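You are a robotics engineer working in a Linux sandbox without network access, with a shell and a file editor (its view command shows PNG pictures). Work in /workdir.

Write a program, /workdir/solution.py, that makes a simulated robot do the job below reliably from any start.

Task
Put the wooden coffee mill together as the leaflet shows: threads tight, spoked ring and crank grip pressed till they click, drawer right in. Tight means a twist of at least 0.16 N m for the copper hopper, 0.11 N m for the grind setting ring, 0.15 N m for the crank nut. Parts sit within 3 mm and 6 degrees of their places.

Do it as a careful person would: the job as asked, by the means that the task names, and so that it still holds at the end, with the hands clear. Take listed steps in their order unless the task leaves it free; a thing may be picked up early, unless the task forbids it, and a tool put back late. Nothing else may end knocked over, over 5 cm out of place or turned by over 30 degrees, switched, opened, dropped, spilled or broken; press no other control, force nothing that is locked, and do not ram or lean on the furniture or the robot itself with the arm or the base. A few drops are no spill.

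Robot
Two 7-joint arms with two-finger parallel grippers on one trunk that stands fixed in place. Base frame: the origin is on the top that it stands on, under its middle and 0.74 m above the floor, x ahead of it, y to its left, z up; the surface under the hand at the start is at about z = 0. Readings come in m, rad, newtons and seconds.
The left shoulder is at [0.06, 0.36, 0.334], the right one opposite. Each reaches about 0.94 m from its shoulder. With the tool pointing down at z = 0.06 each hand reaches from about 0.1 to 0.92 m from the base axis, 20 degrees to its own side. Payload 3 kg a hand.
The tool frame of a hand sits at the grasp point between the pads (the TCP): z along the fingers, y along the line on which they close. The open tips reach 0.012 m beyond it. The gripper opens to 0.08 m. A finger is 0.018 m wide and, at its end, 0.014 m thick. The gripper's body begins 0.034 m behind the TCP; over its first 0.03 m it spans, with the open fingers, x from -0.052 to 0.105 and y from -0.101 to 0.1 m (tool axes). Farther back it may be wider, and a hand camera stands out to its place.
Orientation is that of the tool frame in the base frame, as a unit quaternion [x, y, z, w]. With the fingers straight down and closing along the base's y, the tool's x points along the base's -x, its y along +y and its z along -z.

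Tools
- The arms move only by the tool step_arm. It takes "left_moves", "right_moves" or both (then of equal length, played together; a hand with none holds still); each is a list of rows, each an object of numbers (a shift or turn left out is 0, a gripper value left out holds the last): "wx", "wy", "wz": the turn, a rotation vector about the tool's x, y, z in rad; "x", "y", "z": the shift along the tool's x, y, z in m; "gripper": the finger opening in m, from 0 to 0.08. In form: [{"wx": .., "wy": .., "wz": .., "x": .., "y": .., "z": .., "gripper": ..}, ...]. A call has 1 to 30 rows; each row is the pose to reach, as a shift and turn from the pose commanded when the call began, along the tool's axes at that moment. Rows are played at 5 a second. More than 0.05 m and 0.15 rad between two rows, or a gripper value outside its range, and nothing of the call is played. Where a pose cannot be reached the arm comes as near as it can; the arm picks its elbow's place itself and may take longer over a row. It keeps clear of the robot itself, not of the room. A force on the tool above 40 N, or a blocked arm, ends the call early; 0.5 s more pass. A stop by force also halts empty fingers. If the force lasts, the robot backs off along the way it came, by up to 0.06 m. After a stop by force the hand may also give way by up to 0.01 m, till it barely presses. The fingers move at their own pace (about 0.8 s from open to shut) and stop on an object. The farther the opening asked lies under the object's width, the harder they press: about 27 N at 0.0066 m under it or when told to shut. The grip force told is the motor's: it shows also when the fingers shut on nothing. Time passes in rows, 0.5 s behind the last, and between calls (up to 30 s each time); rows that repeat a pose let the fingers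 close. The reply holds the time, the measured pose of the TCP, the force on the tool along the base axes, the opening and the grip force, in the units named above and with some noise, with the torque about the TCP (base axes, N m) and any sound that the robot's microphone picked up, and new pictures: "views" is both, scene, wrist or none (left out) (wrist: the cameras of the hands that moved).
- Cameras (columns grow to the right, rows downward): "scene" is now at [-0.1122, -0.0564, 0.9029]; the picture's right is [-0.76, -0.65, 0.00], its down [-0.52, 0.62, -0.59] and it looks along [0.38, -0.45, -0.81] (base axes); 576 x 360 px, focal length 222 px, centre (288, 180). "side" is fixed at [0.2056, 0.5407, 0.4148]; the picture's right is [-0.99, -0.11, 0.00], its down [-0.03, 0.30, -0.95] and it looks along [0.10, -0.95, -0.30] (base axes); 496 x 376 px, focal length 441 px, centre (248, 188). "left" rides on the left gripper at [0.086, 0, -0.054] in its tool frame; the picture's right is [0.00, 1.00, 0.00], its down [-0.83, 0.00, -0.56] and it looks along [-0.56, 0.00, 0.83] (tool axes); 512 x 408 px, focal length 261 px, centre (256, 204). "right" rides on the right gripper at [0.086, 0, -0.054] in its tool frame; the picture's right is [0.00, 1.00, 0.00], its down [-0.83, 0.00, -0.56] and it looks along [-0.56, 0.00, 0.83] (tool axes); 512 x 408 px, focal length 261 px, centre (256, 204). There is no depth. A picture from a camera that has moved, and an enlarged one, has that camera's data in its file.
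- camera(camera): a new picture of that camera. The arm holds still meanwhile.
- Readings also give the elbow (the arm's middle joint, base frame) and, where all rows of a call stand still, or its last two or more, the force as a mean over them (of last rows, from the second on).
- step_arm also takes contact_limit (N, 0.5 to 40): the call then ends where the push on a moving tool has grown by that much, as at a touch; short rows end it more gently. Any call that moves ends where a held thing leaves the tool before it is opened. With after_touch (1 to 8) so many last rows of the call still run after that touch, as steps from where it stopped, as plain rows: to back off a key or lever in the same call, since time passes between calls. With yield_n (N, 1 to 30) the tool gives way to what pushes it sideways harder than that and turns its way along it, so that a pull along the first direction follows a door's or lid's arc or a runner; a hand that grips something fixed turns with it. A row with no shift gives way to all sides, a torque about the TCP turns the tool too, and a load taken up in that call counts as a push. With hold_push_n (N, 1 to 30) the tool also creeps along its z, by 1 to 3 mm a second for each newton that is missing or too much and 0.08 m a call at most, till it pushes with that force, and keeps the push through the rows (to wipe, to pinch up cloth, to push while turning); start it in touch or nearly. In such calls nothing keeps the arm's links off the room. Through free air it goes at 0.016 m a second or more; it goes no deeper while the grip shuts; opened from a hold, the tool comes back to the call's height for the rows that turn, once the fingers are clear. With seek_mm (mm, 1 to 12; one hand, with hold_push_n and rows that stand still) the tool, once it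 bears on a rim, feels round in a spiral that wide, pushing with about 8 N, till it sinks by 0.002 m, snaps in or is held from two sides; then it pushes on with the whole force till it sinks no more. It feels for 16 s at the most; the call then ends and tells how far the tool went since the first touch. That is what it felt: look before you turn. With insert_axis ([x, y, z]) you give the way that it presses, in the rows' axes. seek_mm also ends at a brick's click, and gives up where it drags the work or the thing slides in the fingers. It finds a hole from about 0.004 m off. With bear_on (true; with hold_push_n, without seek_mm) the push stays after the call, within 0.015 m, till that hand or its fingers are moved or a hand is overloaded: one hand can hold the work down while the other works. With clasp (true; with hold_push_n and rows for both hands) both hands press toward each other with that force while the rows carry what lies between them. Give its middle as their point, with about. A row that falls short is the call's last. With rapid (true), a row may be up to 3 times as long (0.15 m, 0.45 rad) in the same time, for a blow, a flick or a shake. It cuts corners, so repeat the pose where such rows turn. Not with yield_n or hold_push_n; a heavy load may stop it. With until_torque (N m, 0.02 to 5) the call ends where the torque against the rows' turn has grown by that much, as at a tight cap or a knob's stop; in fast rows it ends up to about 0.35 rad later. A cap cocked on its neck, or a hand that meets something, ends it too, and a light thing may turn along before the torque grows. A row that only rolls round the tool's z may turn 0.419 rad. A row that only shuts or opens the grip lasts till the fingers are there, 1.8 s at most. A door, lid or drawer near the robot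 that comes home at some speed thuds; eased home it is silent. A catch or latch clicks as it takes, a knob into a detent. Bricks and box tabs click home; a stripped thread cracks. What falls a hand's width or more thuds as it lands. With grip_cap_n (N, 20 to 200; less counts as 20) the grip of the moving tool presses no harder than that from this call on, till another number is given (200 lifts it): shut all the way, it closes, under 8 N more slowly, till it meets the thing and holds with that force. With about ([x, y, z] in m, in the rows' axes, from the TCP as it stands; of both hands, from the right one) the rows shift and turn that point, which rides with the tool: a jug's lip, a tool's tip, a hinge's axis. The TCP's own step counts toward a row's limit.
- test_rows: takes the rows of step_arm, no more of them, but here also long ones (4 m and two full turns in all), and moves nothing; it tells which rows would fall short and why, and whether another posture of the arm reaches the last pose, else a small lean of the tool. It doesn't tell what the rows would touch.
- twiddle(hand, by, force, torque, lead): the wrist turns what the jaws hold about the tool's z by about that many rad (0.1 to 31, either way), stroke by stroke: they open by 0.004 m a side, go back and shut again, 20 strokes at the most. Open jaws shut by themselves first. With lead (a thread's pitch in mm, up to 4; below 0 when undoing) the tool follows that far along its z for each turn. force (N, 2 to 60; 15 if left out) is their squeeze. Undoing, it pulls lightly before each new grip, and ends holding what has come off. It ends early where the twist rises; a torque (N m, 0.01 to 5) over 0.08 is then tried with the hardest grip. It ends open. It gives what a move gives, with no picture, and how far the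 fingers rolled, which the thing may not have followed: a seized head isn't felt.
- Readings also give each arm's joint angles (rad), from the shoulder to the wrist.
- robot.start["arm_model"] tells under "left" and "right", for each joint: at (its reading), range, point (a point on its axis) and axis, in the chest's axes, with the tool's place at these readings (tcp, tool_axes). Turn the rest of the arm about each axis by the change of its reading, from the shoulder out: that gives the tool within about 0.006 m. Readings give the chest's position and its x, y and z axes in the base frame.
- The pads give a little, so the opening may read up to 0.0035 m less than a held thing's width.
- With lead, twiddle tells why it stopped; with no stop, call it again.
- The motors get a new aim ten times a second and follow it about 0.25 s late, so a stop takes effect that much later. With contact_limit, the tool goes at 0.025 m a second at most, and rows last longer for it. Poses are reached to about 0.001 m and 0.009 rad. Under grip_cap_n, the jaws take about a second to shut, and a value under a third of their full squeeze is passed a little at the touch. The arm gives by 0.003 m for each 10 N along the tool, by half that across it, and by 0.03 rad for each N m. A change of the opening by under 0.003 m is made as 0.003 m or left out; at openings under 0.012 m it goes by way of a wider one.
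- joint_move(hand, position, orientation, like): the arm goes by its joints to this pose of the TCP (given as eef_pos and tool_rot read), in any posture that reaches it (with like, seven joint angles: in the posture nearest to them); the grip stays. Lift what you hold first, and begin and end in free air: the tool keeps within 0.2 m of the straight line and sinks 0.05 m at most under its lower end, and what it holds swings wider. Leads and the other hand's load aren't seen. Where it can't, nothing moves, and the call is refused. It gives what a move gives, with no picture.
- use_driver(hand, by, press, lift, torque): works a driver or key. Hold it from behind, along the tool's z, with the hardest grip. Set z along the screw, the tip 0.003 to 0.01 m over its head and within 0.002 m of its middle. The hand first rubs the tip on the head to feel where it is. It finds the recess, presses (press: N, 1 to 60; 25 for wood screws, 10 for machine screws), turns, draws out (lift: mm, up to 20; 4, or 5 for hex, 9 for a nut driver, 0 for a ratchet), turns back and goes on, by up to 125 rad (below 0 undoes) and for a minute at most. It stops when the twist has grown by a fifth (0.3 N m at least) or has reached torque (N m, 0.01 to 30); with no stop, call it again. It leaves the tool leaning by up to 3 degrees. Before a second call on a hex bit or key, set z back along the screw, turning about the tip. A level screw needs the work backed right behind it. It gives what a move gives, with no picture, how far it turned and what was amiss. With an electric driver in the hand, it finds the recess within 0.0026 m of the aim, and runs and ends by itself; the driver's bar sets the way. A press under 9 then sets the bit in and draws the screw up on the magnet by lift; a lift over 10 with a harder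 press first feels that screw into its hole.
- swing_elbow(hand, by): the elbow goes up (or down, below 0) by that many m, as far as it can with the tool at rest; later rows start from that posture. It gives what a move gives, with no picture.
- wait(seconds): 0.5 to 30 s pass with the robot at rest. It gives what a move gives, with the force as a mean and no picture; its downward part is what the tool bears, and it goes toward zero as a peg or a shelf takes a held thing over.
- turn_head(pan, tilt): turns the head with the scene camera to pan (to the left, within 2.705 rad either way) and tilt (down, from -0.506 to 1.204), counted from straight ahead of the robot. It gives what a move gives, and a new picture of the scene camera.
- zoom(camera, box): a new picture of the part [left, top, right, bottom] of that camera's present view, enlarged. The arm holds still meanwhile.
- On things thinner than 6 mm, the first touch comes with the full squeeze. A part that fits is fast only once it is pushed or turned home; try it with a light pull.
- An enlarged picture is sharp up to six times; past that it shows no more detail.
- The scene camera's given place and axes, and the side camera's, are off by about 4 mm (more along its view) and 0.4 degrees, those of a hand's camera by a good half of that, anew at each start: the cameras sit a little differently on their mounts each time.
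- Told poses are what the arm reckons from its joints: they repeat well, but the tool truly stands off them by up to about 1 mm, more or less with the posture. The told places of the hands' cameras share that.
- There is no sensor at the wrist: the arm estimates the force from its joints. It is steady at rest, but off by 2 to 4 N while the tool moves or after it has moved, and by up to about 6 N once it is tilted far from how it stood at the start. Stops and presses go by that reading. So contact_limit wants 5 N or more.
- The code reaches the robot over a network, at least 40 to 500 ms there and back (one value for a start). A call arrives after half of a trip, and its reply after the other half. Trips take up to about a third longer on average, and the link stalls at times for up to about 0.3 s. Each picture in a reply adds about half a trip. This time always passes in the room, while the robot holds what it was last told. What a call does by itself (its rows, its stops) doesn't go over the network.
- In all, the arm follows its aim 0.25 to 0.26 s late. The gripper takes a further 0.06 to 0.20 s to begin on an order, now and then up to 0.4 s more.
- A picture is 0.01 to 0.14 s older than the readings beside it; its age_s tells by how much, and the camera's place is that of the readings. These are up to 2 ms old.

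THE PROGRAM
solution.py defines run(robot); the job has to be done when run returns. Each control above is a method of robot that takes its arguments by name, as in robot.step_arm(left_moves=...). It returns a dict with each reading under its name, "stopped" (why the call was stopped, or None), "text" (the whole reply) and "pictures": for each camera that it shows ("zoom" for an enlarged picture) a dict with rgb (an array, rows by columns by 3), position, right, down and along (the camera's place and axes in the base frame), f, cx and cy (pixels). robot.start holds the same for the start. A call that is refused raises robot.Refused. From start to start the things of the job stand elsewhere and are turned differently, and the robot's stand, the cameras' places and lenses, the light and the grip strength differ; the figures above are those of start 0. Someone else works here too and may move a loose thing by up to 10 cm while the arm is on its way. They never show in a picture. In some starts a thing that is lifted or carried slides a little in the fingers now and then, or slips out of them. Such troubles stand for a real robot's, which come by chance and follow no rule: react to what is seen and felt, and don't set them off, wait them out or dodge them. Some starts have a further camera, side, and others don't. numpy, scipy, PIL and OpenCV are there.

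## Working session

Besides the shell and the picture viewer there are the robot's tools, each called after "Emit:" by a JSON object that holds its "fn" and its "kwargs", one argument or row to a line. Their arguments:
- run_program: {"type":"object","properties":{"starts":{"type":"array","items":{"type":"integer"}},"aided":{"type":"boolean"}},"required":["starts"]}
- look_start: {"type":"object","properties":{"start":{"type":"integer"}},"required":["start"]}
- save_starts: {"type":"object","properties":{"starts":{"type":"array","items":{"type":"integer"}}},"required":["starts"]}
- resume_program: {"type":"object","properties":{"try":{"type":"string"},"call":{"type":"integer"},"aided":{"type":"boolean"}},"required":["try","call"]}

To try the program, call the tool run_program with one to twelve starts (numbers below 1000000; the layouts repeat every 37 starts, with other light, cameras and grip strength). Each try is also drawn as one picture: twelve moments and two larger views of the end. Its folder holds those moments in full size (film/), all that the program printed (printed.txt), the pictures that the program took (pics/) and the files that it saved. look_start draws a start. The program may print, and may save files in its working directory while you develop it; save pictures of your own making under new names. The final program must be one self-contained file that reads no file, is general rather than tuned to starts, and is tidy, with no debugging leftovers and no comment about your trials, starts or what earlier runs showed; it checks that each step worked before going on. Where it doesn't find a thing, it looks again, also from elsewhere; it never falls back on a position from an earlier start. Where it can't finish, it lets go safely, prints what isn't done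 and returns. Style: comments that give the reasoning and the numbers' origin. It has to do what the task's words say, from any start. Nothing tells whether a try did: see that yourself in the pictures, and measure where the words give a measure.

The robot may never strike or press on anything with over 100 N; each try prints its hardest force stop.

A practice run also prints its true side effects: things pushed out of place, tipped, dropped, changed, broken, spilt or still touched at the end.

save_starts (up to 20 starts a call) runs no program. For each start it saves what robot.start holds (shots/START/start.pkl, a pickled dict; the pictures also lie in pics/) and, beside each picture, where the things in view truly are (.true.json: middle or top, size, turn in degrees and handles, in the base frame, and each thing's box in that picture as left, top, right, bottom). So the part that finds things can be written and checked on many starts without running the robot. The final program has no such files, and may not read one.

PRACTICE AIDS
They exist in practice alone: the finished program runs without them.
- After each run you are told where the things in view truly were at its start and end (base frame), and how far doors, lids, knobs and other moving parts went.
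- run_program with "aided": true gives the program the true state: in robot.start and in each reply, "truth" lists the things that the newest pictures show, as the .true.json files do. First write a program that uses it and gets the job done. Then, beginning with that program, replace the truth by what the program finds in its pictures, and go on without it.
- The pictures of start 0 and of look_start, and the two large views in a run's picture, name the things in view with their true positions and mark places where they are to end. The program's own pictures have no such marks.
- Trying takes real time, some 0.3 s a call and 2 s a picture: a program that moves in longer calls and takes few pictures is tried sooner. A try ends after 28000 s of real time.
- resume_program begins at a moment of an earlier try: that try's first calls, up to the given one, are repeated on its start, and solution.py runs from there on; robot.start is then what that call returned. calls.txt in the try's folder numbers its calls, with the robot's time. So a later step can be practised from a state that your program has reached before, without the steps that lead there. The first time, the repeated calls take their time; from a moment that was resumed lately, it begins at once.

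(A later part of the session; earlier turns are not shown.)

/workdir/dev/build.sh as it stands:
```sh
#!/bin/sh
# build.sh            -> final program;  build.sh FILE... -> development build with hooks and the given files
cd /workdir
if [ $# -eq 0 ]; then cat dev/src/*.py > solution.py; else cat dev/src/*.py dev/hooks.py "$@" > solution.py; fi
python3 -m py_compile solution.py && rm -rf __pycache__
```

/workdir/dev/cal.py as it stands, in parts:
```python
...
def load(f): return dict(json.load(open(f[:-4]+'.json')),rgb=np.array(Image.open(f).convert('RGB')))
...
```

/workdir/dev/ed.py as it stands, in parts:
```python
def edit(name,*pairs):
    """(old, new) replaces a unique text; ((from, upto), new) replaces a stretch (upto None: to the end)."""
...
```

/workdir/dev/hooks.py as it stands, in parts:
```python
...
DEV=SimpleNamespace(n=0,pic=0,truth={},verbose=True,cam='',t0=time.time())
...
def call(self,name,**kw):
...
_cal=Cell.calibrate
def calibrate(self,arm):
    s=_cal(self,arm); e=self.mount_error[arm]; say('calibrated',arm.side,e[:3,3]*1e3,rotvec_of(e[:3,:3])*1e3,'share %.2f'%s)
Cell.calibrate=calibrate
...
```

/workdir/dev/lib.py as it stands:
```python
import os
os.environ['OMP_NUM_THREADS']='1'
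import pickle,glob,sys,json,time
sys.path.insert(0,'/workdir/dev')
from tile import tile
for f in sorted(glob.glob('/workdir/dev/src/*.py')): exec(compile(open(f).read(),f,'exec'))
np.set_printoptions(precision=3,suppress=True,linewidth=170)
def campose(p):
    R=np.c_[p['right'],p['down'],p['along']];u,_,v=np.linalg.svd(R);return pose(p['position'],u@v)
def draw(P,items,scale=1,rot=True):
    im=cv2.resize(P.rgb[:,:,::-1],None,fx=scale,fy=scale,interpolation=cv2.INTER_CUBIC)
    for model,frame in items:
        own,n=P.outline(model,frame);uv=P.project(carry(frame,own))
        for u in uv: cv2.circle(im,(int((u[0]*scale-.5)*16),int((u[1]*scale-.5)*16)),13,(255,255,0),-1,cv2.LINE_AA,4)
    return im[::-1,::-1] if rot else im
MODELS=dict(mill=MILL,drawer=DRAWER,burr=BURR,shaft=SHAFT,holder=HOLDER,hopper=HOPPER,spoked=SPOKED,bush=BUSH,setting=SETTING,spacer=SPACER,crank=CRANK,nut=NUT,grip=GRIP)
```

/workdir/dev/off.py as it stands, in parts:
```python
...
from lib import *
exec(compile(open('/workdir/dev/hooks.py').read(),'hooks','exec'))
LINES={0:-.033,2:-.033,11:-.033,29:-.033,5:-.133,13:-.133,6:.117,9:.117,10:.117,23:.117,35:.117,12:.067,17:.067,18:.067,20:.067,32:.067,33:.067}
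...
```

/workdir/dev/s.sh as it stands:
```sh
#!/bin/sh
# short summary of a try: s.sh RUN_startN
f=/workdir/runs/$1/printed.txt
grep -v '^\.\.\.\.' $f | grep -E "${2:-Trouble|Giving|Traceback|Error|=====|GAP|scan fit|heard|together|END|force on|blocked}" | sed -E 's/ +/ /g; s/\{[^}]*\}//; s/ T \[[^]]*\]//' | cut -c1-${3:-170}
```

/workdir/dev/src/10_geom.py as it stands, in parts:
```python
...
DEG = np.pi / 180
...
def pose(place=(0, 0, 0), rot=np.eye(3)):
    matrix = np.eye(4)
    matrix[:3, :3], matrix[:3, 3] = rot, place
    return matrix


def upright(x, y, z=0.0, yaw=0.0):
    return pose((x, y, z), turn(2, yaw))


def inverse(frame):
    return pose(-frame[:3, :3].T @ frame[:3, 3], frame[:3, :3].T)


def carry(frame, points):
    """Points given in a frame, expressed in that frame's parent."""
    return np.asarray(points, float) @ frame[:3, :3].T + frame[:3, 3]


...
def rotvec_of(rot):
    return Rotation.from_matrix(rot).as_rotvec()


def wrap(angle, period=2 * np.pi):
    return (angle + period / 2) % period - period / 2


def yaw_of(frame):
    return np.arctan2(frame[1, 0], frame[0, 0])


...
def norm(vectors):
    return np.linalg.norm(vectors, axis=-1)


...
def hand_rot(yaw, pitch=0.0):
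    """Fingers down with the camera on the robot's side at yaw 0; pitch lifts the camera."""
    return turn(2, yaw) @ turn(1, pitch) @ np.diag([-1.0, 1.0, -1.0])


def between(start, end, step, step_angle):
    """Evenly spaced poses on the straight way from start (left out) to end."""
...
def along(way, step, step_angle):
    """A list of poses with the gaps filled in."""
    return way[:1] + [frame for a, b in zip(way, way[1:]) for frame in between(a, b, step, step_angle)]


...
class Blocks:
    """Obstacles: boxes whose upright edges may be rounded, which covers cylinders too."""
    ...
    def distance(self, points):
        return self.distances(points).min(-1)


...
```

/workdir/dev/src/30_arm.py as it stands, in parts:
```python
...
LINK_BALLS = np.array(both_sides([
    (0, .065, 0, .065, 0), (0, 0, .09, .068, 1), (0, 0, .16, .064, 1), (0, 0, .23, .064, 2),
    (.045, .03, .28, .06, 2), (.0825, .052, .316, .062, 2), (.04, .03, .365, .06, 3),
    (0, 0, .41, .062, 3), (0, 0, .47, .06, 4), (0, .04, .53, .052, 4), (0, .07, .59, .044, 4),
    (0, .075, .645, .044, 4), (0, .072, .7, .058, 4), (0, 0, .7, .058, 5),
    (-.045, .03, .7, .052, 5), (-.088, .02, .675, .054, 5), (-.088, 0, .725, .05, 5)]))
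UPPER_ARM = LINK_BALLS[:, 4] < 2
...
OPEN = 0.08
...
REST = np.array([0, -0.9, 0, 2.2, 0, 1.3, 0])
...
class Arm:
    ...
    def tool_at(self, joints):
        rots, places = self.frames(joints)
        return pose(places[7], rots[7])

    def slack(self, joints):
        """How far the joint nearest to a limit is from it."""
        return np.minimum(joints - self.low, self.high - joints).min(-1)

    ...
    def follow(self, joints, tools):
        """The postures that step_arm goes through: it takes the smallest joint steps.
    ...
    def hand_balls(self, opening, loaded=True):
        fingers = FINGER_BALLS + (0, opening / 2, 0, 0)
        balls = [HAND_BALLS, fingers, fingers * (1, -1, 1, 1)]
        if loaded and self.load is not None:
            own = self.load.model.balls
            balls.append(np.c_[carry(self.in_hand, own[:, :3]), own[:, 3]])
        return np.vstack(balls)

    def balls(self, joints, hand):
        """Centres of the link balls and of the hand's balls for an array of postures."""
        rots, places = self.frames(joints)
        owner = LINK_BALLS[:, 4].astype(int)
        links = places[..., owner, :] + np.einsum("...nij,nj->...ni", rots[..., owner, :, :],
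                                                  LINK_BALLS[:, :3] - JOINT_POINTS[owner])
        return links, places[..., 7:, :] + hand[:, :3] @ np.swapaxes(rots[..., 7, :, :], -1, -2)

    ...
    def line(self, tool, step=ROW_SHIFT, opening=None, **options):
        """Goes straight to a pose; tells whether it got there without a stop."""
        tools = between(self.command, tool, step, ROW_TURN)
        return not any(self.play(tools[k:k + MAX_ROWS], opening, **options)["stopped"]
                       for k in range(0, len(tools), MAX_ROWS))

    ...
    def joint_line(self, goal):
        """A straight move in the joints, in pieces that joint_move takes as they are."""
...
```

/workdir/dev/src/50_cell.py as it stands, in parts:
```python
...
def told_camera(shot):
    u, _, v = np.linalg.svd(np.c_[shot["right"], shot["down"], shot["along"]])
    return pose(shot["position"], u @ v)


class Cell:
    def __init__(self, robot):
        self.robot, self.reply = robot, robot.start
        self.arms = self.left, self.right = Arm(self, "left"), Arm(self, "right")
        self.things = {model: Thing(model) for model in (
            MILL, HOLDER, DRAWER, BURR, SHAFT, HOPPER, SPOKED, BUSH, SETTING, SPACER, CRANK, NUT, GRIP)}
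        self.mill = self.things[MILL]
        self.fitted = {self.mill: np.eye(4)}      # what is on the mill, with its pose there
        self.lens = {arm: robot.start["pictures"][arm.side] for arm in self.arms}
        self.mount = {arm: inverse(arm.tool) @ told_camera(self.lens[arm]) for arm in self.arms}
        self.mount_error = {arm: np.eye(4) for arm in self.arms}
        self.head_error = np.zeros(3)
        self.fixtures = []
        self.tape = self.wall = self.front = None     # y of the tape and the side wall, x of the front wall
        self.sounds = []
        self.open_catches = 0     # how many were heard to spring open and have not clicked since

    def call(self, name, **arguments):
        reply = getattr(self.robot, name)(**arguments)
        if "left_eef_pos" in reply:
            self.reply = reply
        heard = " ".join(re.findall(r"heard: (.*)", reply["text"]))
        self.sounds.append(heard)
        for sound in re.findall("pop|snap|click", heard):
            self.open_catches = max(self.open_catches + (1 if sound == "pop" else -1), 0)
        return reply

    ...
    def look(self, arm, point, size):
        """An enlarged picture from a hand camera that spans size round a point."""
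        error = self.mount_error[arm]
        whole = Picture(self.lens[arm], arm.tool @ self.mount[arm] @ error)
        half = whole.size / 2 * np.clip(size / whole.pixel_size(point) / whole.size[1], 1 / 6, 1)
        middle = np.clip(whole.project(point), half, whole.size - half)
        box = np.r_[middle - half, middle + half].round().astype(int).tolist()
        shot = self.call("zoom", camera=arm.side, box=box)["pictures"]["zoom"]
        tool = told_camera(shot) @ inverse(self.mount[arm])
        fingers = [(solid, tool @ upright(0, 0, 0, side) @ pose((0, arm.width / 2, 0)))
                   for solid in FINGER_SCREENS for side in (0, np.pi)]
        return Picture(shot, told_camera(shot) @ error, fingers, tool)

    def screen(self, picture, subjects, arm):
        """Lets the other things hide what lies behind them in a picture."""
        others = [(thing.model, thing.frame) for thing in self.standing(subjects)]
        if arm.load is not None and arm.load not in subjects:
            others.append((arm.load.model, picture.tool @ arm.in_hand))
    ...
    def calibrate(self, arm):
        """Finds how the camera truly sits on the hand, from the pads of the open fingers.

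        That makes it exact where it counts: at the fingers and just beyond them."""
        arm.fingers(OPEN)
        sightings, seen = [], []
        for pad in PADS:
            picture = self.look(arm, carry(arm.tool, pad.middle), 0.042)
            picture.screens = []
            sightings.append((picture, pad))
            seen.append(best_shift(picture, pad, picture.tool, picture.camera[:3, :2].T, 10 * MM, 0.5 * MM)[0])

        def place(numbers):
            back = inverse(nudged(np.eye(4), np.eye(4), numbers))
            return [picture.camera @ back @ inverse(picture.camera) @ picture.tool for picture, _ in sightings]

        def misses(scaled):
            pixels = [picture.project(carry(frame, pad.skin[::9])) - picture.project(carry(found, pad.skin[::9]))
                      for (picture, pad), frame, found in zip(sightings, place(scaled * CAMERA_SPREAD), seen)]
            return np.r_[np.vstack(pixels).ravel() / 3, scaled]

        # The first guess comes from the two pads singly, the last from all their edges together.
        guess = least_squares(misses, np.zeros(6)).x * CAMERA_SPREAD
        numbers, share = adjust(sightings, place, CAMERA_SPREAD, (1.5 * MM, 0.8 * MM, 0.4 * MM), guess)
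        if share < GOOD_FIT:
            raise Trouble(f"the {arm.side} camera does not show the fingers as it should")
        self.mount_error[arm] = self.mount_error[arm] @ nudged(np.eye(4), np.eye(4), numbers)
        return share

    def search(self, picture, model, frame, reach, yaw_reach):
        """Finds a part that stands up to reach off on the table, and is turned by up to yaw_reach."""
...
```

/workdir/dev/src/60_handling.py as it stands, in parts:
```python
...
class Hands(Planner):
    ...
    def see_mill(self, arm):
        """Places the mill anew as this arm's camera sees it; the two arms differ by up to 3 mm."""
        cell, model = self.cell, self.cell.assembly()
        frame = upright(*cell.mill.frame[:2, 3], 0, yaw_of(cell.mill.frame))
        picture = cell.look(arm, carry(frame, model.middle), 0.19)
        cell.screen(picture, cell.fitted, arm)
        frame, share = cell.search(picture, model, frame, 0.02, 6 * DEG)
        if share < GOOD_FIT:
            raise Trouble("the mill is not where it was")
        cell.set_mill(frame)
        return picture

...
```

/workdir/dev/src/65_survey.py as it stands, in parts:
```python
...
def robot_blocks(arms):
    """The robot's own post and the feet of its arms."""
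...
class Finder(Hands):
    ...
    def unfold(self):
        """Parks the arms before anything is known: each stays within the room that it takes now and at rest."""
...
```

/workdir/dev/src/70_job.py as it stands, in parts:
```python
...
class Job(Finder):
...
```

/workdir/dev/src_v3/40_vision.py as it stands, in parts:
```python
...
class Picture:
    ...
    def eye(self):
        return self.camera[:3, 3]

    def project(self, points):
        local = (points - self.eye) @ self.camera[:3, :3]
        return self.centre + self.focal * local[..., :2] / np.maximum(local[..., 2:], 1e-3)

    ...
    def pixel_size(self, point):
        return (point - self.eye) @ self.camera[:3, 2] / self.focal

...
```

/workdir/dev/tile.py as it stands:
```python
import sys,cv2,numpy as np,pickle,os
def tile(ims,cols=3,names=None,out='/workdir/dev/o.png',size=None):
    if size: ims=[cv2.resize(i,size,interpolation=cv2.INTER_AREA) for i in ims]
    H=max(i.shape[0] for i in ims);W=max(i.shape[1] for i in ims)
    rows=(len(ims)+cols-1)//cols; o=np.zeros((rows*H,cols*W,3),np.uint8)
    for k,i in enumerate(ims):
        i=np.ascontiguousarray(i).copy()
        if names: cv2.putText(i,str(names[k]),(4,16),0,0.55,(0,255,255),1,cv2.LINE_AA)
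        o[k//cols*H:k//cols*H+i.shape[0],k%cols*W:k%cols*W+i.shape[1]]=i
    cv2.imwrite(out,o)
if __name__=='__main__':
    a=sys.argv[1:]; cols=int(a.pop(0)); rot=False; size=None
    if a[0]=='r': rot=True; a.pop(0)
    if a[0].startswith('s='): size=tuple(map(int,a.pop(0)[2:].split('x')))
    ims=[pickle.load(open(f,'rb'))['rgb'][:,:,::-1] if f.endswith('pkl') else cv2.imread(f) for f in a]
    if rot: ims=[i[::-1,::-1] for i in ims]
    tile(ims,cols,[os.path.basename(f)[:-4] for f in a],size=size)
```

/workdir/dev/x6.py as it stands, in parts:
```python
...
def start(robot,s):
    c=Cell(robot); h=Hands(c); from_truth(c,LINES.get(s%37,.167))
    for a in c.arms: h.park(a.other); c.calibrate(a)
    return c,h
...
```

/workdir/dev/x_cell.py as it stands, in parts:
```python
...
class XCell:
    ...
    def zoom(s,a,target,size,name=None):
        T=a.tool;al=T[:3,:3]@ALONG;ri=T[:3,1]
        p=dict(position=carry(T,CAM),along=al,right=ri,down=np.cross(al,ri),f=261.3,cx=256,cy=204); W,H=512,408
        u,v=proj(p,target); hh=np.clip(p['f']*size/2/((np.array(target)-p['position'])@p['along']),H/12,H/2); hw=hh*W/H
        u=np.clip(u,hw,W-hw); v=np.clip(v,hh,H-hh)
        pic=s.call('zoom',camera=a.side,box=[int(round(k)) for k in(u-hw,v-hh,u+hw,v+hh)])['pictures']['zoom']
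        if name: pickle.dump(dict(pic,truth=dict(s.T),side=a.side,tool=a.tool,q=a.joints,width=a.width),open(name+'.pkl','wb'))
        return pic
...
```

```bash
cd /workdir; cat > dev/x12.py <<'E'
def run(robot):
    DEV.verbose=False
    j=Job(Cell(robot)); c=j.cell; j.unfold()
    for a in c.arms:
        print(a.side,'start mount',c.mount[a][:3,3]*1e3)
        for k in range(5):
            if k: a.line(a.command@upright(0,0,0,[0,1.2,1.2,-3.6,-1.2][k]))
            t=a.tool
            r=robot.zoom(camera=a.side,box=[100,100,200,180]); r2=robot.camera(camera=a.side)
            if k==0: print([x for x in r],[x for x in r['pictures']['zoom']])
            w=c.call('wait',seconds=.5)
            out=[]
            for sh in (r['pictures']['zoom'],r2['pictures'][a.side]):
                T=told_camera(sh); e=t@c.mount[a]
                out+=[(T-e)[:3,3]*1e3,rotvec_of(T[:3,:3]@e[:3,:3].T)*1e3]
            print('yaw %.0f'%(yaw_of(t)/DEG),*out,'drift',(a.tool-t)[:3,3]*1e3)
E
dev/build.sh dev/x12.py
```

```text
(no output)
```

Emit:
{"fn": "run_program", "kwargs": {
  "starts": [8],
  "aided": true
}}

```text
start 8: the program ran to its end; ended at 43 s after 43 calls; force stops 0; side effects: none; picture: runs/038_start8/film.png
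truly, at the start (base frame, m): wooden coffee mill middle [0.419, -0.117, 0.04], turned -86.0 degrees; grounds drawer middle [0.246, -0.372, 0.022], turned 53.0 degrees; ring burr middle [0.27, -0.203, 0.01], turned -18.0 degrees; burr shaft middle [0.457, -0.237, 0.066], turned -95.0 degrees; crank spacer middle [0.23, 0.072, 0.004], turned -58.0 degrees; mill crank middle [0.228, 0.003, 0.012], turned 163.0 degrees; copper hopper middle [0.48, 0.011, 0.028], turned 89.0 degrees; spoked bearing ring middle [0.455, 0.115, 0.01], turned -80.0 degrees; grind setting ring middle [0.384, 0.002, 0.01], turned 77.0 degrees; crank nut middle [0.248, -0.139, 0.009], turned 110.0 degrees; crank grip middle [0.294, 0.088, 0.014], turned 117.0 degrees; shaft holder middle [0.454, -0.272, 0.014], turned -95.0 degrees; leaflet middle [0.624, -0.12, 0.133], turned -90.0 degrees; leaflet middle [0.624, 0.435, 0.133], turned -90.0 degrees; mesh filter middle [0.44, 0.25, 0.032], turned -90.0 degrees; walnut post middle [0.475, 0.43, 0.074], turned -90.0 degrees
truly, at the end (base frame, m): wooden coffee mill middle [0.419, -0.117, 0.04], turned -86.0 degrees; grounds drawer middle [0.246, -0.372, 0.022], turned 53.0 degrees; ring burr middle [0.27, -0.203, 0.01], turned -18.0 degrees; burr shaft middle [0.457, -0.237, 0.066], turned -95.0 degrees; bronze bush middle [0.385, -0.239, 0.012], turned -55.0 degrees; crank spacer middle [0.23, 0.072, 0.004], turned -58.0 degrees; mill crank middle [0.228, 0.003, 0.012], turned 163.0 degrees; copper hopper middle [0.48, 0.011, 0.028], turned 89.0 degrees; spoked bearing ring middle [0.455, 0.115, 0.01], turned -80.0 degrees; grind setting ring middle [0.384, 0.002, 0.01], turned 77.0 degrees; crank nut middle [0.248, -0.139, 0.009],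 turned 110.0 degrees; crank grip middle [0.294, 0.088, 0.014], turned 117.0 degrees
left start mount [ 85.49  -1.9  -54.47]
['stopped', 'text', '5.10 times; it has an f, cx and cy of its own', 'truth', 'pictures'] ['position', 'right', 'down', 'along', 'f', 'cx', 'cy', 'age_s', 'rgb']
yaw -180 [-0.17 -0.11 -0.13] [ 1.24 -0.39 -0.16] [-0.17 -0.11 -0.13] [ 1.24 -0.41 -0.16] drift [0.1 0.2 0. ]
yaw 108 [ 1.52 -1.24  0.81] [-0.64 -0.21 -1.68] [ 1.42 -1.34  0.91] [-1.15 -0.1  -1.36] drift [ 0.1  0.  -0.1]
yaw 47 [ 0.97 -3.53  0.76] [-0.66 -0.43  0.  ] [ 0.97 -3.43  0.76] [-1.11 -0.44  0.76] drift [ 0.1 -0.2 -0.1]
[10] step_arm l {} [394.5 359.  644.2] F [0.2, 0.1, 2.3] T [0.03, 0.01, -0.07] w 80.0 | left hand out of reach, approached as far as the arm can: row 19 (row 19: joint 7 at its end (1 is at the shoulder); short by 0.001 m and 0.052 rad)
yaw -93 [-1.52 -1.76 -0.95] [ 3.84  1.6  -0.48] [-1.72 -1.46 -1.05] [4.7  1.87 1.26] drift [-0.5  1.   0.2]
yaw -28 [-0.65 -3.86 -0.52] [ 0.54  0.85 -2.42] [-0.65 -3.96 -0.52] [ 0.9   0.84 -3.58] drift [-0.1  0.   0. ]
right start mount [ 85.31   0.63 -55.23]
['stopped', 'text', '5.10 times; it has an f, cx and cy of its own', 'truth', 'pictures'] ['position', 'right', 'down', 'along', 'f', 'cx', 'cy', 'age_s', 'rgb']
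yaw 180 [ 0.48 -0.11  0.18] [-1.79  1.91 -0.28] [ 0.48 -0.11  0.18] [-1.79  1.91 -0.28] drift [0. 0. 0.]
yaw 108 [ 0.21  0.79 -0.57] [-0.14  0.06 -0.54] [ 0.21  0.79 -0.57] [-0.21  0.06 -0.57] drift [0. 0. 0.]
yaw 47 [0.51 1.32 0.26] [ 0.38 -1.7   0.23] [0.41 1.42 0.26] [-0.09 -1.62  1.03] drift [-0.1 -0.2  0.3]
[19] step_arm r {} [ 393.8 -359.4  646. ] F [1.6, 1.6, -0.9] T [-0.03, 0.19, -0.18] w 80.0 | right hand out of reach, approached as far as the arm can: row 7 (row 7: joint 7 at its end (1 is at the shoulder); short by 0.0 m and 0.105 rad)
yaw -3 [1.18 1.36 0.19] [ 0.9  -0.35 -1.05] [1.08 1.36 0.19] [ 0.9  -0.35 -1.05] drift [ 0.  -0.1  0. ]
yaw 69 [ 0.24  1.43 -0.74] [-2.12 -1.12  0.55] [ 0.24  1.43 -0.94] [-2.44 -1.02  0.43] drift [ 0.   0.1 -0.4]
```

```bash
cd /workdir; cat runs/037_start22/pics/$(ls runs/037_start22/pics | grep -m1 -E "^1.*zoom.*json|^1.*json"); echo; python3 - <<'E'
import pickle,numpy as np
for s in (0,8,22,5):
    r=pickle.load(open(f'shots/{s}/start.pkl','rb'))
    for a in ('left','right'):
        p=r['pictures'][a]; print(s,a,r[a+'_eef_pos'],r[a+'_tool_rot'],p['position'],p['along'],p['right'],p['f'])
E
grep -n "" dev/src/10_geom.py | sed -n 1,20p; grep -n "def distances" -A14 dev/src/10_geom.py
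```

```text
{"position": [-0.0963, -0.0, 0.892], "right": [-0.0001, -1.0, 0.0], "down": [-0.8912, 0.0001, -0.4536], "along": [0.4536, 0.0, -0.8912], "f": 1587.0, "cx": -30.0, "cy": -282.0, "age_s": 0.048}
0 left [0.5538, -0.0831, 0.3208] [0.0, 1.0, 0.0, 0.0] [ 0.4669 -0.0834  0.3754] [ 0.5621 -0.0028 -0.8271] [ 0.      1.     -0.0034] 261.3
0 right [0.3495, -0.4715, 0.2928] [0.0, 1.0, 0.0, 0.0] [ 0.2645 -0.4718  0.3477] [ 0.5623 -0.0022 -0.8269] [-3.0e-04  1.0e+00 -2.9e-03] 261.3
8 left [0.6801, 0.1386, 0.3067] [0.0, 1.0, 0.0, 0.001] [0.5945 0.1367 0.361 ] [ 5.631e-01 -1.000e-04 -8.264e-01] [-8.e-04  1.e+00 -7.e-04] 261.3
8 right [0.5127, -0.351, 0.2683] [0.001, 1.0, 0.0, -0.001] [ 0.4275 -0.3502  0.3237] [ 5.615e-01 -8.000e-04 -8.275e-01] [ 1.e-03  1.e+00 -3.e-04] 261.3
22 left [0.5752, 0.0011, 0.3461] [0.0, 1.0, 0.0, 0.0] [ 4.898e-01 -1.000e-04  4.005e-01] [ 5.622e-01  3.000e-04 -8.270e-01] [2.e-04 1.e+00 4.e-04] 261.3
22 right [0.5166, -0.3845, 0.3636] [0.001, 1.0, 0.001, -0.001] [ 0.4314 -0.3839  0.4187] [ 5.604e-01  7.000e-04 -8.283e-01] [0.0018 1.     0.0021] 261.3
5 left [0.5199, -0.0351, 0.2933] [-0.001, 1.0, 0.0, 0.0] [ 0.4329 -0.0353  0.3478] [ 0.5613  0.0016 -0.8276] [-7.0e-04  1.0e+00  1.5e-03] 261.3
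5 right [0.4176, -0.5016, 0.2715] [-0.001, 1.0, 0.0, 0.0] [ 0.3323 -0.5023  0.3265] [ 0.5617  0.0016 -0.8274] [-9.0e-04  1.0e+00  1.4e-03] 261.3
1:import contextlib
2:import copy
3:import itertools
4:import re
5:from types import SimpleNamespace
6:
7:import cv2
8:import numpy as np
9:from scipy import ndimage
10:from scipy.optimize import least_squares
11:from scipy.spatial import cKDTree
12:from scipy.spatial.transform import Rotation
13:
14:# --------------------------------------------------------------------------------------
15:# Geometry. A pose is a 4 x 4 matrix; lengths are in metres, angles in radians.
16:# --------------------------------------------------------------------------------------
17:MM = 0.001
18:DEG = np.pi / 180
19:UP = np.array([0.0, 0.0, 1.0])
20:
126:    def distances(self, points):
127-        """Distance from each point to each block."""
128-        points = np.asarray(points)
129-        local = points.reshape(-1, 3) @ self.into[:, :, :3].reshape(-1, 3).T
130-        out = np.maximum(abs(local.reshape(-1, len(self.half), 3) + self.into[:, :, 3]) - self.half, 0)
131-        side = np.maximum(np.hypot(out[..., 0], out[..., 1]) - self.round, 0)
132-        return np.hypot(side, out[..., 2]).reshape(points.shape[:-1] + (-1,))
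133-
134-    def distance(self, points):
135-        return self.distances(points).min(-1)
136-
137-
138-def box_block(frame, x, y, z):
139-    """The block that spans these ranges in a frame."""
140-    span = np.array([x, y, z], float)
```

```bash
cd /workdir
python3 - <<'E'
import sys; sys.path.insert(0,'dev')
from ed import edit
edit('50_cell.py',
("""        self.mount_error = {arm: np.eye(4) for arm in self.arms}
""",""),
("""        self.sounds = []
""","""        self.settled = True       # whether the last readings were taken at rest
        self.sounds = []
"""),
("""            self.reply = reply
""","""            self.reply, self.settled = reply, name == "wait"
"""),
(("""        \"\"\"An enlarged picture from a hand camera that spans size round a point.\"\"\"""","    def screen("),
"""        \"\"\"An enlarged picture from a hand camera that spans size round a point.

        The camera's told place does not keep to the hand as that rolls, so it is reckoned from the tool's.\"\"\"
        if not self.settled:
            self.call("wait", seconds=0.5)
        tool = arm.tool
        whole = Picture(self.lens[arm], tool @ self.mount[arm])
        half = whole.size / 2 * np.clip(size / whole.pixel_size(point) / whole.size[1], 1 / 6, 1)
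        middle = np.clip(whole.project(point), half, whole.size - half)
        box = np.r_[middle - half, middle + half].round().astype(int).tolist()
        shot = self.call("zoom", camera=arm.side, box=box)["pictures"]["zoom"]
        fingers = [(solid, tool @ upright(0, 0, 0, side) @ pose((0, arm.width / 2, 0)))
                   for solid in FINGER_SCREENS for side in (0, np.pi)]
        return Picture(shot, whole.camera, fingers, tool)

"""),
("self.mount_error[arm] = self.mount_error[arm] @ nudged","self.mount[arm] = self.mount[arm] @ nudged"))
edit('10_geom.py',("reshape(points.shape[:-1] + (-1,))","reshape(points.shape[:-1] + (len(self.half),))"))
edit('60_handling.py',("the two arms differ by up to 3 mm","each arm's told place is off by up to 1 mm"))
s=open('dev/hooks.py').read()
s=s.replace("s=_cal(self,arm); e=self.mount_error[arm];","m=self.mount[arm]; s=_cal(self,arm); e=inverse(m)@self.mount[arm];")
open('dev/hooks.py','w').write(s)
E
cat dev/ed.py; sed -n '/def look/,/def screen/p' dev/src/50_cell.py | tail -5; grep -n mount_error dev/src/*.py
for s in 0 13; do echo == $s; dev/s.sh 037_start$s "Trouble|=====|GAP|heard|force on|blocked|out of reach|plan |move " 210 | head -40; done
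```

```text
def edit(name,*pairs):
    """(old, new) replaces a unique text; ((from, upto), new) replaces a stretch (upto None: to the end)."""
    p='/workdir/dev/src/'+name; s=open(p).read()
    for old,new in pairs:
        if isinstance(old,tuple):
            a=s.index(old[0]); b=s.index(old[1],a) if old[1] else len(s); s=s[:a]+new+s[b:]
        else:
            assert s.count(old)==1,(name,old,s.count(old)); s=s.replace(old,new)
    open(p,'w').write(s)
        fingers = [(solid, tool @ upright(0, 0, 0, side) @ pose((0, arm.width / 2, 0)))
                   for solid in FINGER_SCREENS for side in (0, np.pi)]
        return Picture(shot, whole.camera, fingers, tool)

    def screen(self, picture, subjects, arm):
== 0
[0] ===== survey t 0 real 0
[66] ===== start_drawer drawer t 180 real 356
[66] plan drawer None uses [('l', 6.6), ('l', 6.7), ('l', 6.3)] 10.1s
[66] move drawer right cost 5.5+1.6 w74 pitch -15 in way [] [ 0.17 -0.48] -> [ 0.17 -0.05] 2.1s
[72] step_arm r  [ 204.4 -494.3 106.8] F [-0.3, 0.0, -0.2] w 80.1 | right hand out of reach, approached as far as the arm can: row 1 (row 1: the arm would meet the robot's body; short by 0.009 m and 0.052 rad)
Trouble: the right arm was stopped on its way. Trying again.
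[74] plan drawer None uses [('l', 6.6), ('l', 6.7), ('l', 6.3)] 4.0s
[74] move drawer right cost 4.8+2.2 w74 pitch -15 in way [] [ 0.17 -0.48] -> [ 0.17 -0.05] 1.8s
[75] step_arm r  [ 203.6 -494.3 106.5] F [-0.4, 0.1, 0.0] w 80.1 | right hand out of reach, approached as far as the arm can: row 1 (row 1: the arm would meet the robot's body; short by 0.013 m and 0.07 rad)
Trouble: the right arm was stopped on its way. Trying again.
[114] plan drawer None uses [('l', 6.3), ('l', 6.6), ('l', 6.0)] 5.8s
[114] move drawer right cost 5.7+1.7 w74 pitch -15 in way [] [ 0.17 -0.48] -> [ 0.17 -0.05] 2.6s
[121] step_arm r  [ 204.9 -488.1 108.3] F [1.7, -1.6, -1.0] w 80.1 | right hand out of reach, approached as far as the arm can: row 3 (row 3: the arm would meet the robot's body; short by 0.026 m and 0.105 rad)
Trouble: the right arm was stopped on its way. Trying again.
[123] plan drawer None uses [('l', 6.6), ('l', 6.6), ('l', 6.3)] 4.3s
[123] move drawer right cost 4.8+2.2 w74 pitch -15 in way [] [ 0.17 -0.48] -> [ 0.17 -0.05] 1.9s
[124] step_arm r  [ 204.9 -488.2 108.3] F [1.6, -1.6, -1.0] w 80.1 | right hand out of reach, approached as far as the arm can: row 1 (row 1: the arm would meet the robot's body; short by 0.026 m and 0.105 rad)
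Trouble: the right arm was stopped on its way. Trying again.
[162] plan drawer None uses [('l', 6.3), ('l', 6.6), ('l', 6.0)] 4.5s
[162] move drawer right cost 5.6+1.7 w74 pitch -15 in way [] [ 0.17 -0.48] -> [ 0.17 -0.05] 2.5s
[169] step_arm r  [ 204.7 -487.8 108.4] F [-0.2, -0.1, -1.5] w 80.1 | right hand out of reach, approached as far as the arm can: row 3 (row 3: the arm would meet the robot's body; short by 0.025 m and 0.087 rad
Trouble: the right arm was stopped on its way. Trying again.
[171] plan drawer None uses [('l', 6.6), ('l', 6.6), ('l', 6.3)] 4.2s
[171] move drawer right cost 4.8+2.2 w74 pitch -15 in way [] [ 0.17 -0.48] -> [ 0.17 -0.05] 1.7s
[172] step_arm r  [ 204.7 -487.5 108.4] F [-0.2, -0.2, -1.3] w 80.1 | right hand out of reach, approached as far as the arm can: row 1 (row 1: the arm would meet the robot's body; short by 0.025 m and 0.087 rad
Trouble: the right arm was stopped on its way. Trying again.
[210] plan drawer None uses [('l', 6.3), ('l', 6.6), ('l', 6.0)] 5.8s
[210] move drawer right cost 5.6+1.7 w74 pitch -15 in way [] [ 0.17 -0.48] -> [ 0.17 -0.05] 1.7s
[218] step_arm r  [ 204.7 -487.8 108.7] F [1.0, -0.7, -1.0] w 80.1 | right hand out of reach, approached as far as the arm can: row 3 (row 3: the arm would meet the robot's body; short by 0.025 m and 0.087 rad)
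== 13
[0] ===== survey t 0 real 0
[72] ===== start_drawer drawer t 136 real 257
[72] plan drawer right cost 5.9+2.9 w74 pitch -15 in way [] uses [('r', 2.8), ('r', 2.9), ('r', 2.9)] 5.4s
[89] ===== push_drawer drawer t 171 real 311
[104] GAP drawer 0.2
[104] ===== put_on ring burr t 204 real 354
[104] plan ring burr right cost 3.4+1.0 w42 pitch 0 in way [] uses [('r', 1.0)] 4.3s
[125] ===== put_on burr shaft t 244 real 402
[125] plan burr shaft right cost 0.6+0.3 w8 pitch 0 in way [] uses [('r', 0.3)] 0.5s
[141] ===== screw_on copper hopper t 270 real 427
[141] plan copper hopper right cost 3.1+0.9 w59 pitch 40 in way [] uses [('r', 0.9), ('r', 1.4)] 6.4s
[203] GAP copper hopper -1.3
[203] ===== snap_ring_in spoked ring t 428 real 600
[203] plan spoked ring right cost 2.2+0.9 w23 pitch 35 in way [] uses [('r', 0.9)] 0.9s
[223] step_arm r  [ 431.4 -416.2 146.9] F [-1.8, 0.3, 1.6] w 21.8 | heard: snap / stopped in row 2 (right hand): the force on the tool passed its limit at 40 N (the readings are from after the stop); the comman
[225] ===== put_on bronze bush t 472 real 649
[225] plan bronze bush right cost 4.0+1.2 w20 pitch 35 in way [] uses [('r', 1.2), ('r', 1.0), ('r', 1.2)] 4.5s
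[244] ===== screw_on grind setting ring t 516 real 703
[244] plan grind setting ring right cost 2.6+1.6 w40 pitch 0 in way [] uses [('r', 1.6)] 0.7s
[273] GAP grind setting ring 0.0
[273] ===== put_on crank spacer t 674 real 867
[273] plan crank spacer right cost 2.5+1.3 w20 pitch 20 in way [] uses [('r', 1.3)] 0.5s
[292] ===== put_on crank t 710 real 903
[296] plan crank None uses [('r', 0.9), ('r', 0.8), ('r', 1.1)] 1.0s
[296] move crank left cost 3.0+1.5 w7 pitch 0 in way [] [ 0.29 -0.34] -> [ 0.44 -0.24] 3.5s
[313] plan crank right cost 2.1+0.8 w18 pitch 20 in way [] uses [('r', 0.9), ('r', 0.8)] 0.3s
[334] ===== screw_on crank nut t 799 real 998
[334] plan crank nut None uses [('r', 0.3)] 0.2s
[334] move crank nut right cost 4.4+2.6 w24 pitch 55 in way [] [ 0.13 -0.45] -> [ 0.46 -0.25] 1.9s
[339] step_arm r  [ 142.5 -449.9 149.2] F [-1.3, -1.2, 0.7] w 31.7 | right hand out of reach, approached as far as the arm can: row 2 (row 2: the arm would meet the robot's body; short by 0.01 m and 0.052 rad)
Trouble: the right arm was stopped on its way. Trying again.
[341] plan crank nut None uses [('r', 0.5)] 0.3s
[341] move crank nut right cost 4.1+2.4 w24 pitch 55 in way [] [ 0.13 -0.45] -> [ 0.46 -0.25] 2.0s
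[342] step_arm r  [ 142.7 -449.8 147.3] F [-1.7, -2.0, 0.9] w 31.7 | right hand out of reach, approached as far as the arm can: row 1 (row 1: the arm would meet the robot's body; short by 0.024 m and 0.017 rad)
Trouble: the right arm was stopped on its way. Trying again.
[376] plan crank nut None uses [('r', 0.6)] 0.3s
[376] move crank nut right cost 4.4+2.5 w24 pitch 55 in way [] [ 0.13 -0.45] -> [ 0.46 -0.25] 2.5s
[382] step_arm r  [ 145.1 -456.5 106.3] F [-1.0, -2.7, 0.8] w 79.9 | right hand out of reach, approached as far as the arm can: row 2 (row 2: the arm would meet the robot's body; short by 0.017 m and 0.035 rad)
Trouble: the right arm was stopped on its way. Trying again.
[384] plan crank nut None uses [('r', 0.7)] 0.3s
```

```bash
cd /workdir; ls runs/037_start0/film runs/037_start0/pics | tr '\n' ' ' | cut -c1-900; grep -m3 -n "^\[7[0-2]\]" runs/037_start0/printed.txt | cut -c1-500; sed -n '66,76p' runs/037_start0/calls.txt; python3 dev/tile.py 2 $(ls runs/037_start0/film/* | tail -2) $(ls runs/037_start13/film/* | tail -2)
```

```text
runs/037_start0/film: 00_0s.png 01_43s.png 02_63s.png 03_102s.png 04_139s.png 05_197s.png 06_239s.png 07_300s.png 08_352s.png 09_427s.png 10_469s.png 11_548s.png  runs/037_start0/pics: 000_left.json 000_left.png 000_right.json 000_right.png 000_scene.json 000_scene.png 000_side.json 000_side.png 005_scene.json 005_scene.png 006_zoom.json 006_zoom.png 007_zoom.json 007_zoom.png 008_zoom.json 008_zoom.png 009_zoom.json 009_zoom.png 010_zoom.json 010_zoom.png 011_zoom.json 011_zoom.png 012_zoom.json 012_zoom.png 013_zoom.json 013_zoom.png 015_zoom.json 015_zoom.png 018_zoom.json 018_zoom.png 019_zoom.json 019_zoom.png 021_zoom.json 021_zoom.png 022_zoom.json 022_zoom.png 026_zoom.json 026_zoom.png 030_zoom.json 030_zoom.png 031_zoom.json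 031_zoom.png 041_zoom.json 041_zoom.png 049_zoom.json 049_zoom.png 056_zoom.json 056_zoom.png 062_zoom.json 062_zoom.png 073_zoom.json 073_zoom.png 079_zoo
20:[72] step_arm r {} [ 204.4 -494.3  106.8] F [-0.3, 0.0, -0.2] T [0.0, -0.14, 0.02] w 80.1 | right hand out of reach, approached as far as the arm can: row 1 (row 1: the arm would meet the robot's body; short by 0.009 m and 0.052 rad)
66 180.7 s zoom
67 188.8 s joint_move
68 191.5 s joint_move
69 193.4 s joint_move
70 194.9 s joint_move
71 196.2 s joint_move
72 197.2 s step_arm
73 197.3 s camera
74 197.6 s camera
75 204.5 s step_arm
76 204.7 s camera
```

View /workdir/dev/o.png

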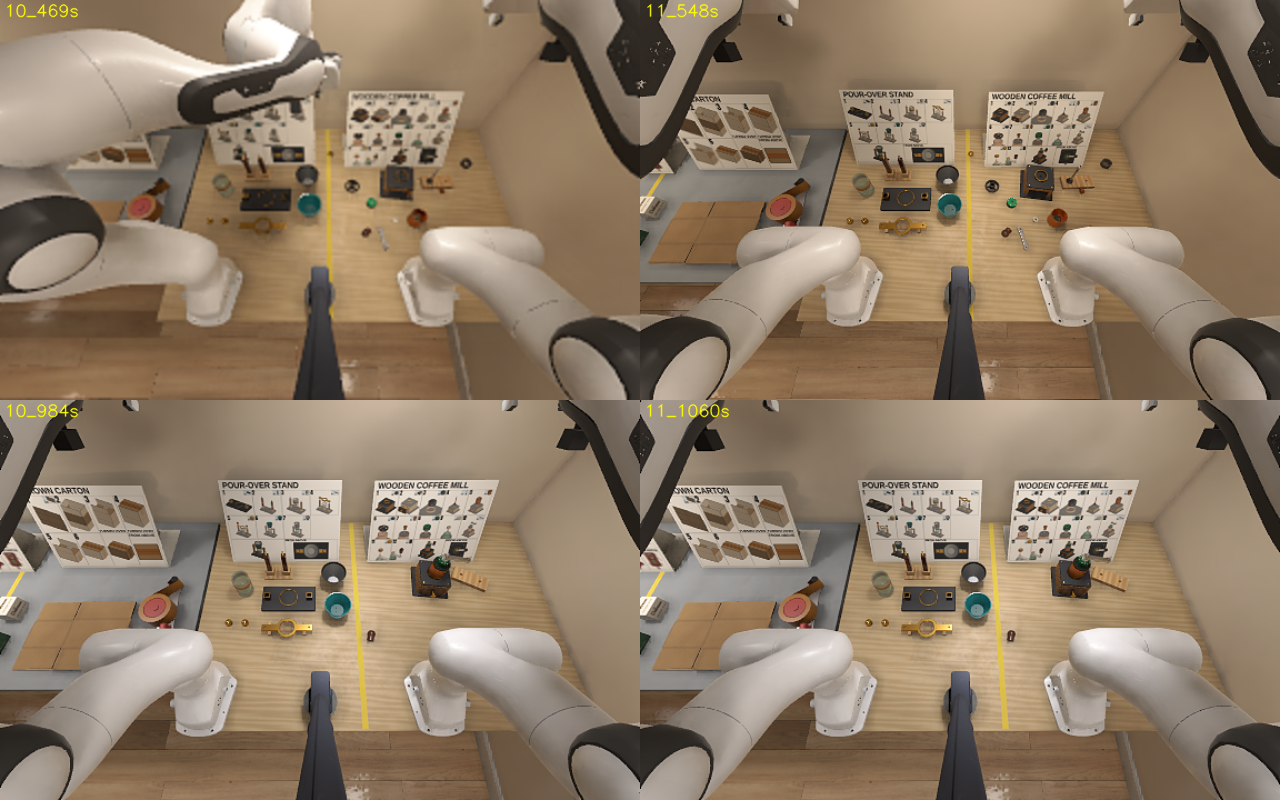

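```bash
cd /workdir; sed -n '/^def between/,/^def swept/p' dev/src/10_geom.py; sed -n '/^def hand_rot/,/^$/p' dev/src/10_geom.py; cat > dev/x13.py <<'E'
def rows_of(a,tools):
    out=[]
    for t in tools:
        s=inverse(a.tool)@t; out.append(dict(zip(("x","y","z","wx","wy","wz"),np.r_[s[:3,3],rotvec_of(s[:3,:3])].round(6).tolist())))
    return out
def run(robot):
    DEV.verbose=False
    j=Job(Cell(robot)); c=j.cell; j.unfold(); a=c.left; rng=np.random.default_rng(1); data=[]; shown=0
    for q13 in (0,.7,-.7,1.2,-1.2):
        q=REST.copy(); q[1]=-.3; q[3]=2.0; q[5]=1.7; q[0]=q13; q[2]=-q13
        a.joint_line(q); c.call('wait',seconds=1); n=0
        for k in range(3000):
            if n>=70: break
            az=rng.uniform(-1.9,1.9); z=rng.uniform(.01,.2); rot=hand_rot(rng.uniform(-np.pi,np.pi),rng.choice([0,0,15,-15,35,-35,55,-55])*DEG)
            at=lambda r: pose(np.r_[a.shoulder[:2]+r*np.array([np.cos(az),np.sin(az)]),z],rot)
            if abs(np.linalg.norm(rotvec_of(a.tool[:3,:3].T@rot)))>2.8: continue
            lead=between(a.tool,at(.36),.15,.6); fine=[at(r) for r in np.arange(.36,.05,-.005)]
            way,good=a.follow(a.joints,along([a.tool]+lead,.015,.1))
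            if not good[0] or a.slack(way[:,0]).min()<.2: continue
            qs=a.follow(way[-1,0],fine)[0][:,0]
            ok=np.cumprod(a.slack(qs)>.04).astype(bool)
            hand=a.hand_balls(OPEN); L,H=a.balls(qs,hand)
            mine=np.concatenate([L[:,LINK_BALLS[:,4]>=4],H],1); rr=np.r_[LINK_BALLS[LINK_BALLS[:,4]>=4,3],hand[:,3]]
            g=np.minimum((Blocks(robot_blocks(c.arms)).distance(mine)-rr).min(-1),(norm(mine[:,:,None]-L[:,None,UPPER_ARM])-rr[:,None]-LINK_BALLS[UPPER_ARM,3]).min((1,2)))
            near=np.flatnonzero(ok&(g<.06))
            if not len(near) or near[0]==0 or g[ok].min()>.03: continue
            i0=near[0]; idx=np.arange(i0,min(i0+30-len(lead),ok.sum()))
            r=robot.test_rows(left_moves=rows_of(a,lead+[fine[i] for i in idx])); n+=1
            if shown<3: shown+=1; print(len(lead),r['text'][:600])
            data.append(dict(q=qs[idx],lead=len(lead),text=r['text'],g=g[idx]))
    pickle.dump(data,open('self.pkl','wb')); print(len(data))
E
dev/build.sh dev/x13.py
```

```text
def between(start, end, step, step_angle):
    """Evenly spaced poses on the straight way from start (left out) to end."""
    shift = end[:3, 3] - start[:3, 3]
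    spin = rotvec_of(end[:3, :3] @ start[:3, :3].T)
    count = max(1, int(np.ceil(max(norm(shift) / step, norm(spin) / step_angle) - 1e-6)))
    return [shifted(swung(start, start[:3, 3], spin * k / count), shift * k / count)
            for k in range(1, count + 1)]


def along(way, step, step_angle):
    """A list of poses with the gaps filled in."""
    return way[:1] + [frame for a, b in zip(way, way[1:]) for frame in between(a, b, step, step_angle)]


def swept(frames, balls):
def hand_rot(yaw, pitch=0.0):
    """Fingers down with the camera on the robot's side at yaw 0; pitch lifts the camera."""
    return turn(2, yaw) @ turn(1, pitch) @ np.diag([-1.0, 1.0, -1.0])
```

Emit:
{"fn": "run_program", "kwargs": {
  "starts": [3],
  "aided": true
}}

```text
start 3: the program ran to its end; ended at 286 s after 363 calls; force stops 0; side effects: none; picture: runs/039_start3/film.png
truly, at the start (base frame, m): wooden coffee mill middle [0.423, -0.133, 0.04], turned -91.0 degrees; grounds drawer middle [0.288, -0.41, 0.022], turned 168.0 degrees; ring burr middle [0.102, -0.19, 0.01], turned -41.0 degrees; burr shaft middle [0.431, -0.3, 0.066], turned -89.0 degrees; bronze bush middle [0.262, -0.236, 0.012], turned -160.0 degrees; crank spacer middle [0.317, -0.221, 0.004], turned -138.0 degrees; mill crank middle [0.252, 0.01, 0.012], turned 62.0 degrees; copper hopper middle [0.218, -0.117, 0.028], turned 55.0 degrees; spoked bearing ring middle [0.418, 0.107, 0.01], turned -141.0 degrees; grind setting ring middle [0.299, -0.097, 0.01], turned -91.0 degrees; crank nut middle [0.395, -0.01, 0.009], turned 109.0 degrees; crank grip middle [0.326, 0.115, 0.014], turned -128.0 degrees; shaft holder middle [0.432, -0.335, 0.014], turned -89.0 degrees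; leaflet middle [0.614, -0.078, 0.133], turned -89.0 degrees; mesh filter middle [0.44, 0.25, 0.032], turned -90.0 degrees; teal dripper middle [0.31, 0.239, 0.033], turned -90.0 degrees
truly, at the end (base frame, m): wooden coffee mill middle [0.423, -0.133, 0.04], turned -91.0 degrees; grounds drawer middle [0.288, -0.41, 0.022], turned 168.0 degrees; ring burr middle [0.102, -0.19, 0.01], turned -41.0 degrees; burr shaft middle [0.431, -0.3, 0.066], turned -89.0 degrees; bronze bush middle [0.262, -0.236, 0.012], turned -160.0 degrees; crank spacer middle [0.317, -0.221, 0.004], turned -138.0 degrees; mill crank middle [0.252, 0.01, 0.012], turned 62.0 degrees; copper hopper middle [0.218, -0.117, 0.028], turned 55.0 degrees; spoked bearing ring middle [0.418, 0.107, 0.01], turned -141.0 degrees; grind setting ring middle [0.299, -0.097, 0.01], turned -91.0 degrees; crank nut middle [0.395, -0.01, 0.009], turned 109.0 degrees; crank grip middle [0.326, 0.115, 0.014], turned -128.0 degrees; walnut post middle [0.475, 0.43, 0.074], turned -90.0 degrees; leaflet middle [0.624, 0.435, 0.133], turned -90.0 degrees; walnut post middle [0.475, 0.49, 0.074], turned -90.0 degrees; mesh filter middle [0.44, 0.25, 0.032], turned -90.0 degrees
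4 left hand would fall short: row 16 (row 16: the arm would meet the robot's body; short by 0.005 m and 0.0 rad; no clear posture reaches the last pose from here; it does with the tool turned by [-0.209, 0.052, -0.157] rad about the base axes)
5 left hand would fall short: row 22, 23, 24, 25, 26, 27, 28, 29, 30 (row 22: the arm would meet the robot's body; short by 0.007 m and 0.0 rad; no clear posture reaches the last pose from here)
4 every row is in reach
350
```

```bash
cd /workdir; cat > dev/t7.py <<'E'
from lib import *
import re,collections
class R: pass
r=R(); r.start=pickle.load(open('/workdir/shots/3/start.pkl','rb'))
c=Cell(r); a=c.left
D=pickle.load(open('/workdir/runs/039_start3/self.pkl','rb'))
hand=a.hand_balls(OPEN)
def pairs(q):
    L,H=a.balls(q,hand); own=LINK_BALLS[:,4]
    out={}
    groups={'hand':(H,hand[:,3]),'l4':(L[own==4],LINK_BALLS[own==4,3]),'l5':(L[own==5],LINK_BALLS[own==5,3])}
    for n,(P,rr) in groups.items():
        out[n+'-foot']=(Blocks(robot_blocks(c.arms)[2:]).distance(P)-rr).min()
        out[n+'-post']=(Blocks(robot_blocks(c.arms)[:2]).distance(P)-rr).min()
        out[n+'-up']=(norm(P[:,None]-L[UPPER_ARM])-rr[:,None]-LINK_BALLS[UPPER_ARM,3]).min()
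    return out
free=[];hit=[]
for d in D:
    m=re.search(r"row (\d+): ([^;]*);",d['text'])
    if not m: free.append(d['q'][-1]); continue
    i=int(m[1])-1-d['lead']
    if 'body' not in m[2] or i<=0: print(i,m[2]); continue
    hit.append(d['q'][i]); free.append(d['q'][i-1])
pickle.dump((np.array(free),np.array(hit)),open('/workdir/dev/self.pkl','wb'))
st=collections.defaultdict(list)
for q in hit:
    p=pairs(q); k=min(p,key=p.get); st[k].append(p[k]*1e3)
for k,v in st.items(): print(k,len(v),np.sort(v).round(0).astype(int))
print('free min',{k:round(min(pairs(q)[k] for q in free)*1e3) for k in p})
E
cd dev; python3 t7.py | sort | uniq -c | sort -rn | head -30
```

```text
      2 17 joint 4 at its end (1 is at the shoulder)
      1 l4-up 17 [-31 -29 -25 -20 -16  -7  -6  -6  -6  -4  -3   7   8   8  12  17  18]
      1 l4-foot 4 [ 1  1  2 11]
      1 hand-up 1 [20]
      1 hand-foot 109 [-20 -15 -15 -15 -15 -11 -10 -10  -8  -7  -7  -7  -7  -7  -7  -7  -7  -6  -6  -6  -6  -5  -4  -3  -3  -3  -2  -2  -2  -1   0   0   1   1   3   3   3   4   6   7   7   9
      1 free min {'hand-foot': -15, 'hand-post': 64, 'hand-up': -17, 'l4-foot': -9, 'l4-post': 17, 'l4-up': -29, 'l5-foot': 27, 'l5-post': 35, 'l5-up': 21}
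      1 16 joint 4 at its end (1 is at the shoulder)
      1   23  24  24  24  25  25  25  25  26  26  26  26  26  27  27  27  28  28  28  28  28  29  29  30  31]
      1   10  10  10  11  11  11  13  13  13  13  13  13  14  14  14  14  14  14  14  15  15  15  16  16  17  17  17  17  17  18  18  18  18  19  19  20  20  20  20  21  22  23
```

```bash
cd /workdir/dev; cat > t8.py <<'E'
from lib import *
class R: pass
r=R(); r.start=pickle.load(open('/workdir/shots/3/start.pkl','rb'))
c=Cell(r); a=c.left
free,hit=pickle.load(open('self.pkl','rb'))
rows=[]
for q in hit:
    T=a.tool_at(q); p=carry(inverse(T),np.r_[a.shoulder[:2],T[2,3]]); pitch=np.arcsin(T[2,0])/DEG
    az=np.arctan2(*(T[:2,3]-a.shoulder[:2])[::-1])/DEG
    ang=wrap(np.arctan2(*(a.shoulder[:2]-T[:2,3])[::-1])-np.arctan2(T[1,0],T[0,0]))/DEG
    rows.append((round(pitch),ang,norm(T[:2,3]-a.shoulder[:2])*1e3,T[2,3]*1e3,az,q[3],q[1]))
for r in sorted(rows):
    if r[0] in(0,): print('%d ang %4.0f r %3.0f z %3.0f az %4.0f q4 %.2f q2 %.2f'%r)
E
python3 t8.py
```

```text
0 ang -161 r 245 z  52 az   38 q4 2.99 q2 -0.36
0 ang -127 r 280 z  59 az   74 q4 2.92 q2 -1.28
0 ang  108 r 195 z  14 az  -29 q4 2.89 q2 0.32
0 ang  117 r 185 z  13 az  -14 q4 2.99 q2 -0.42
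```

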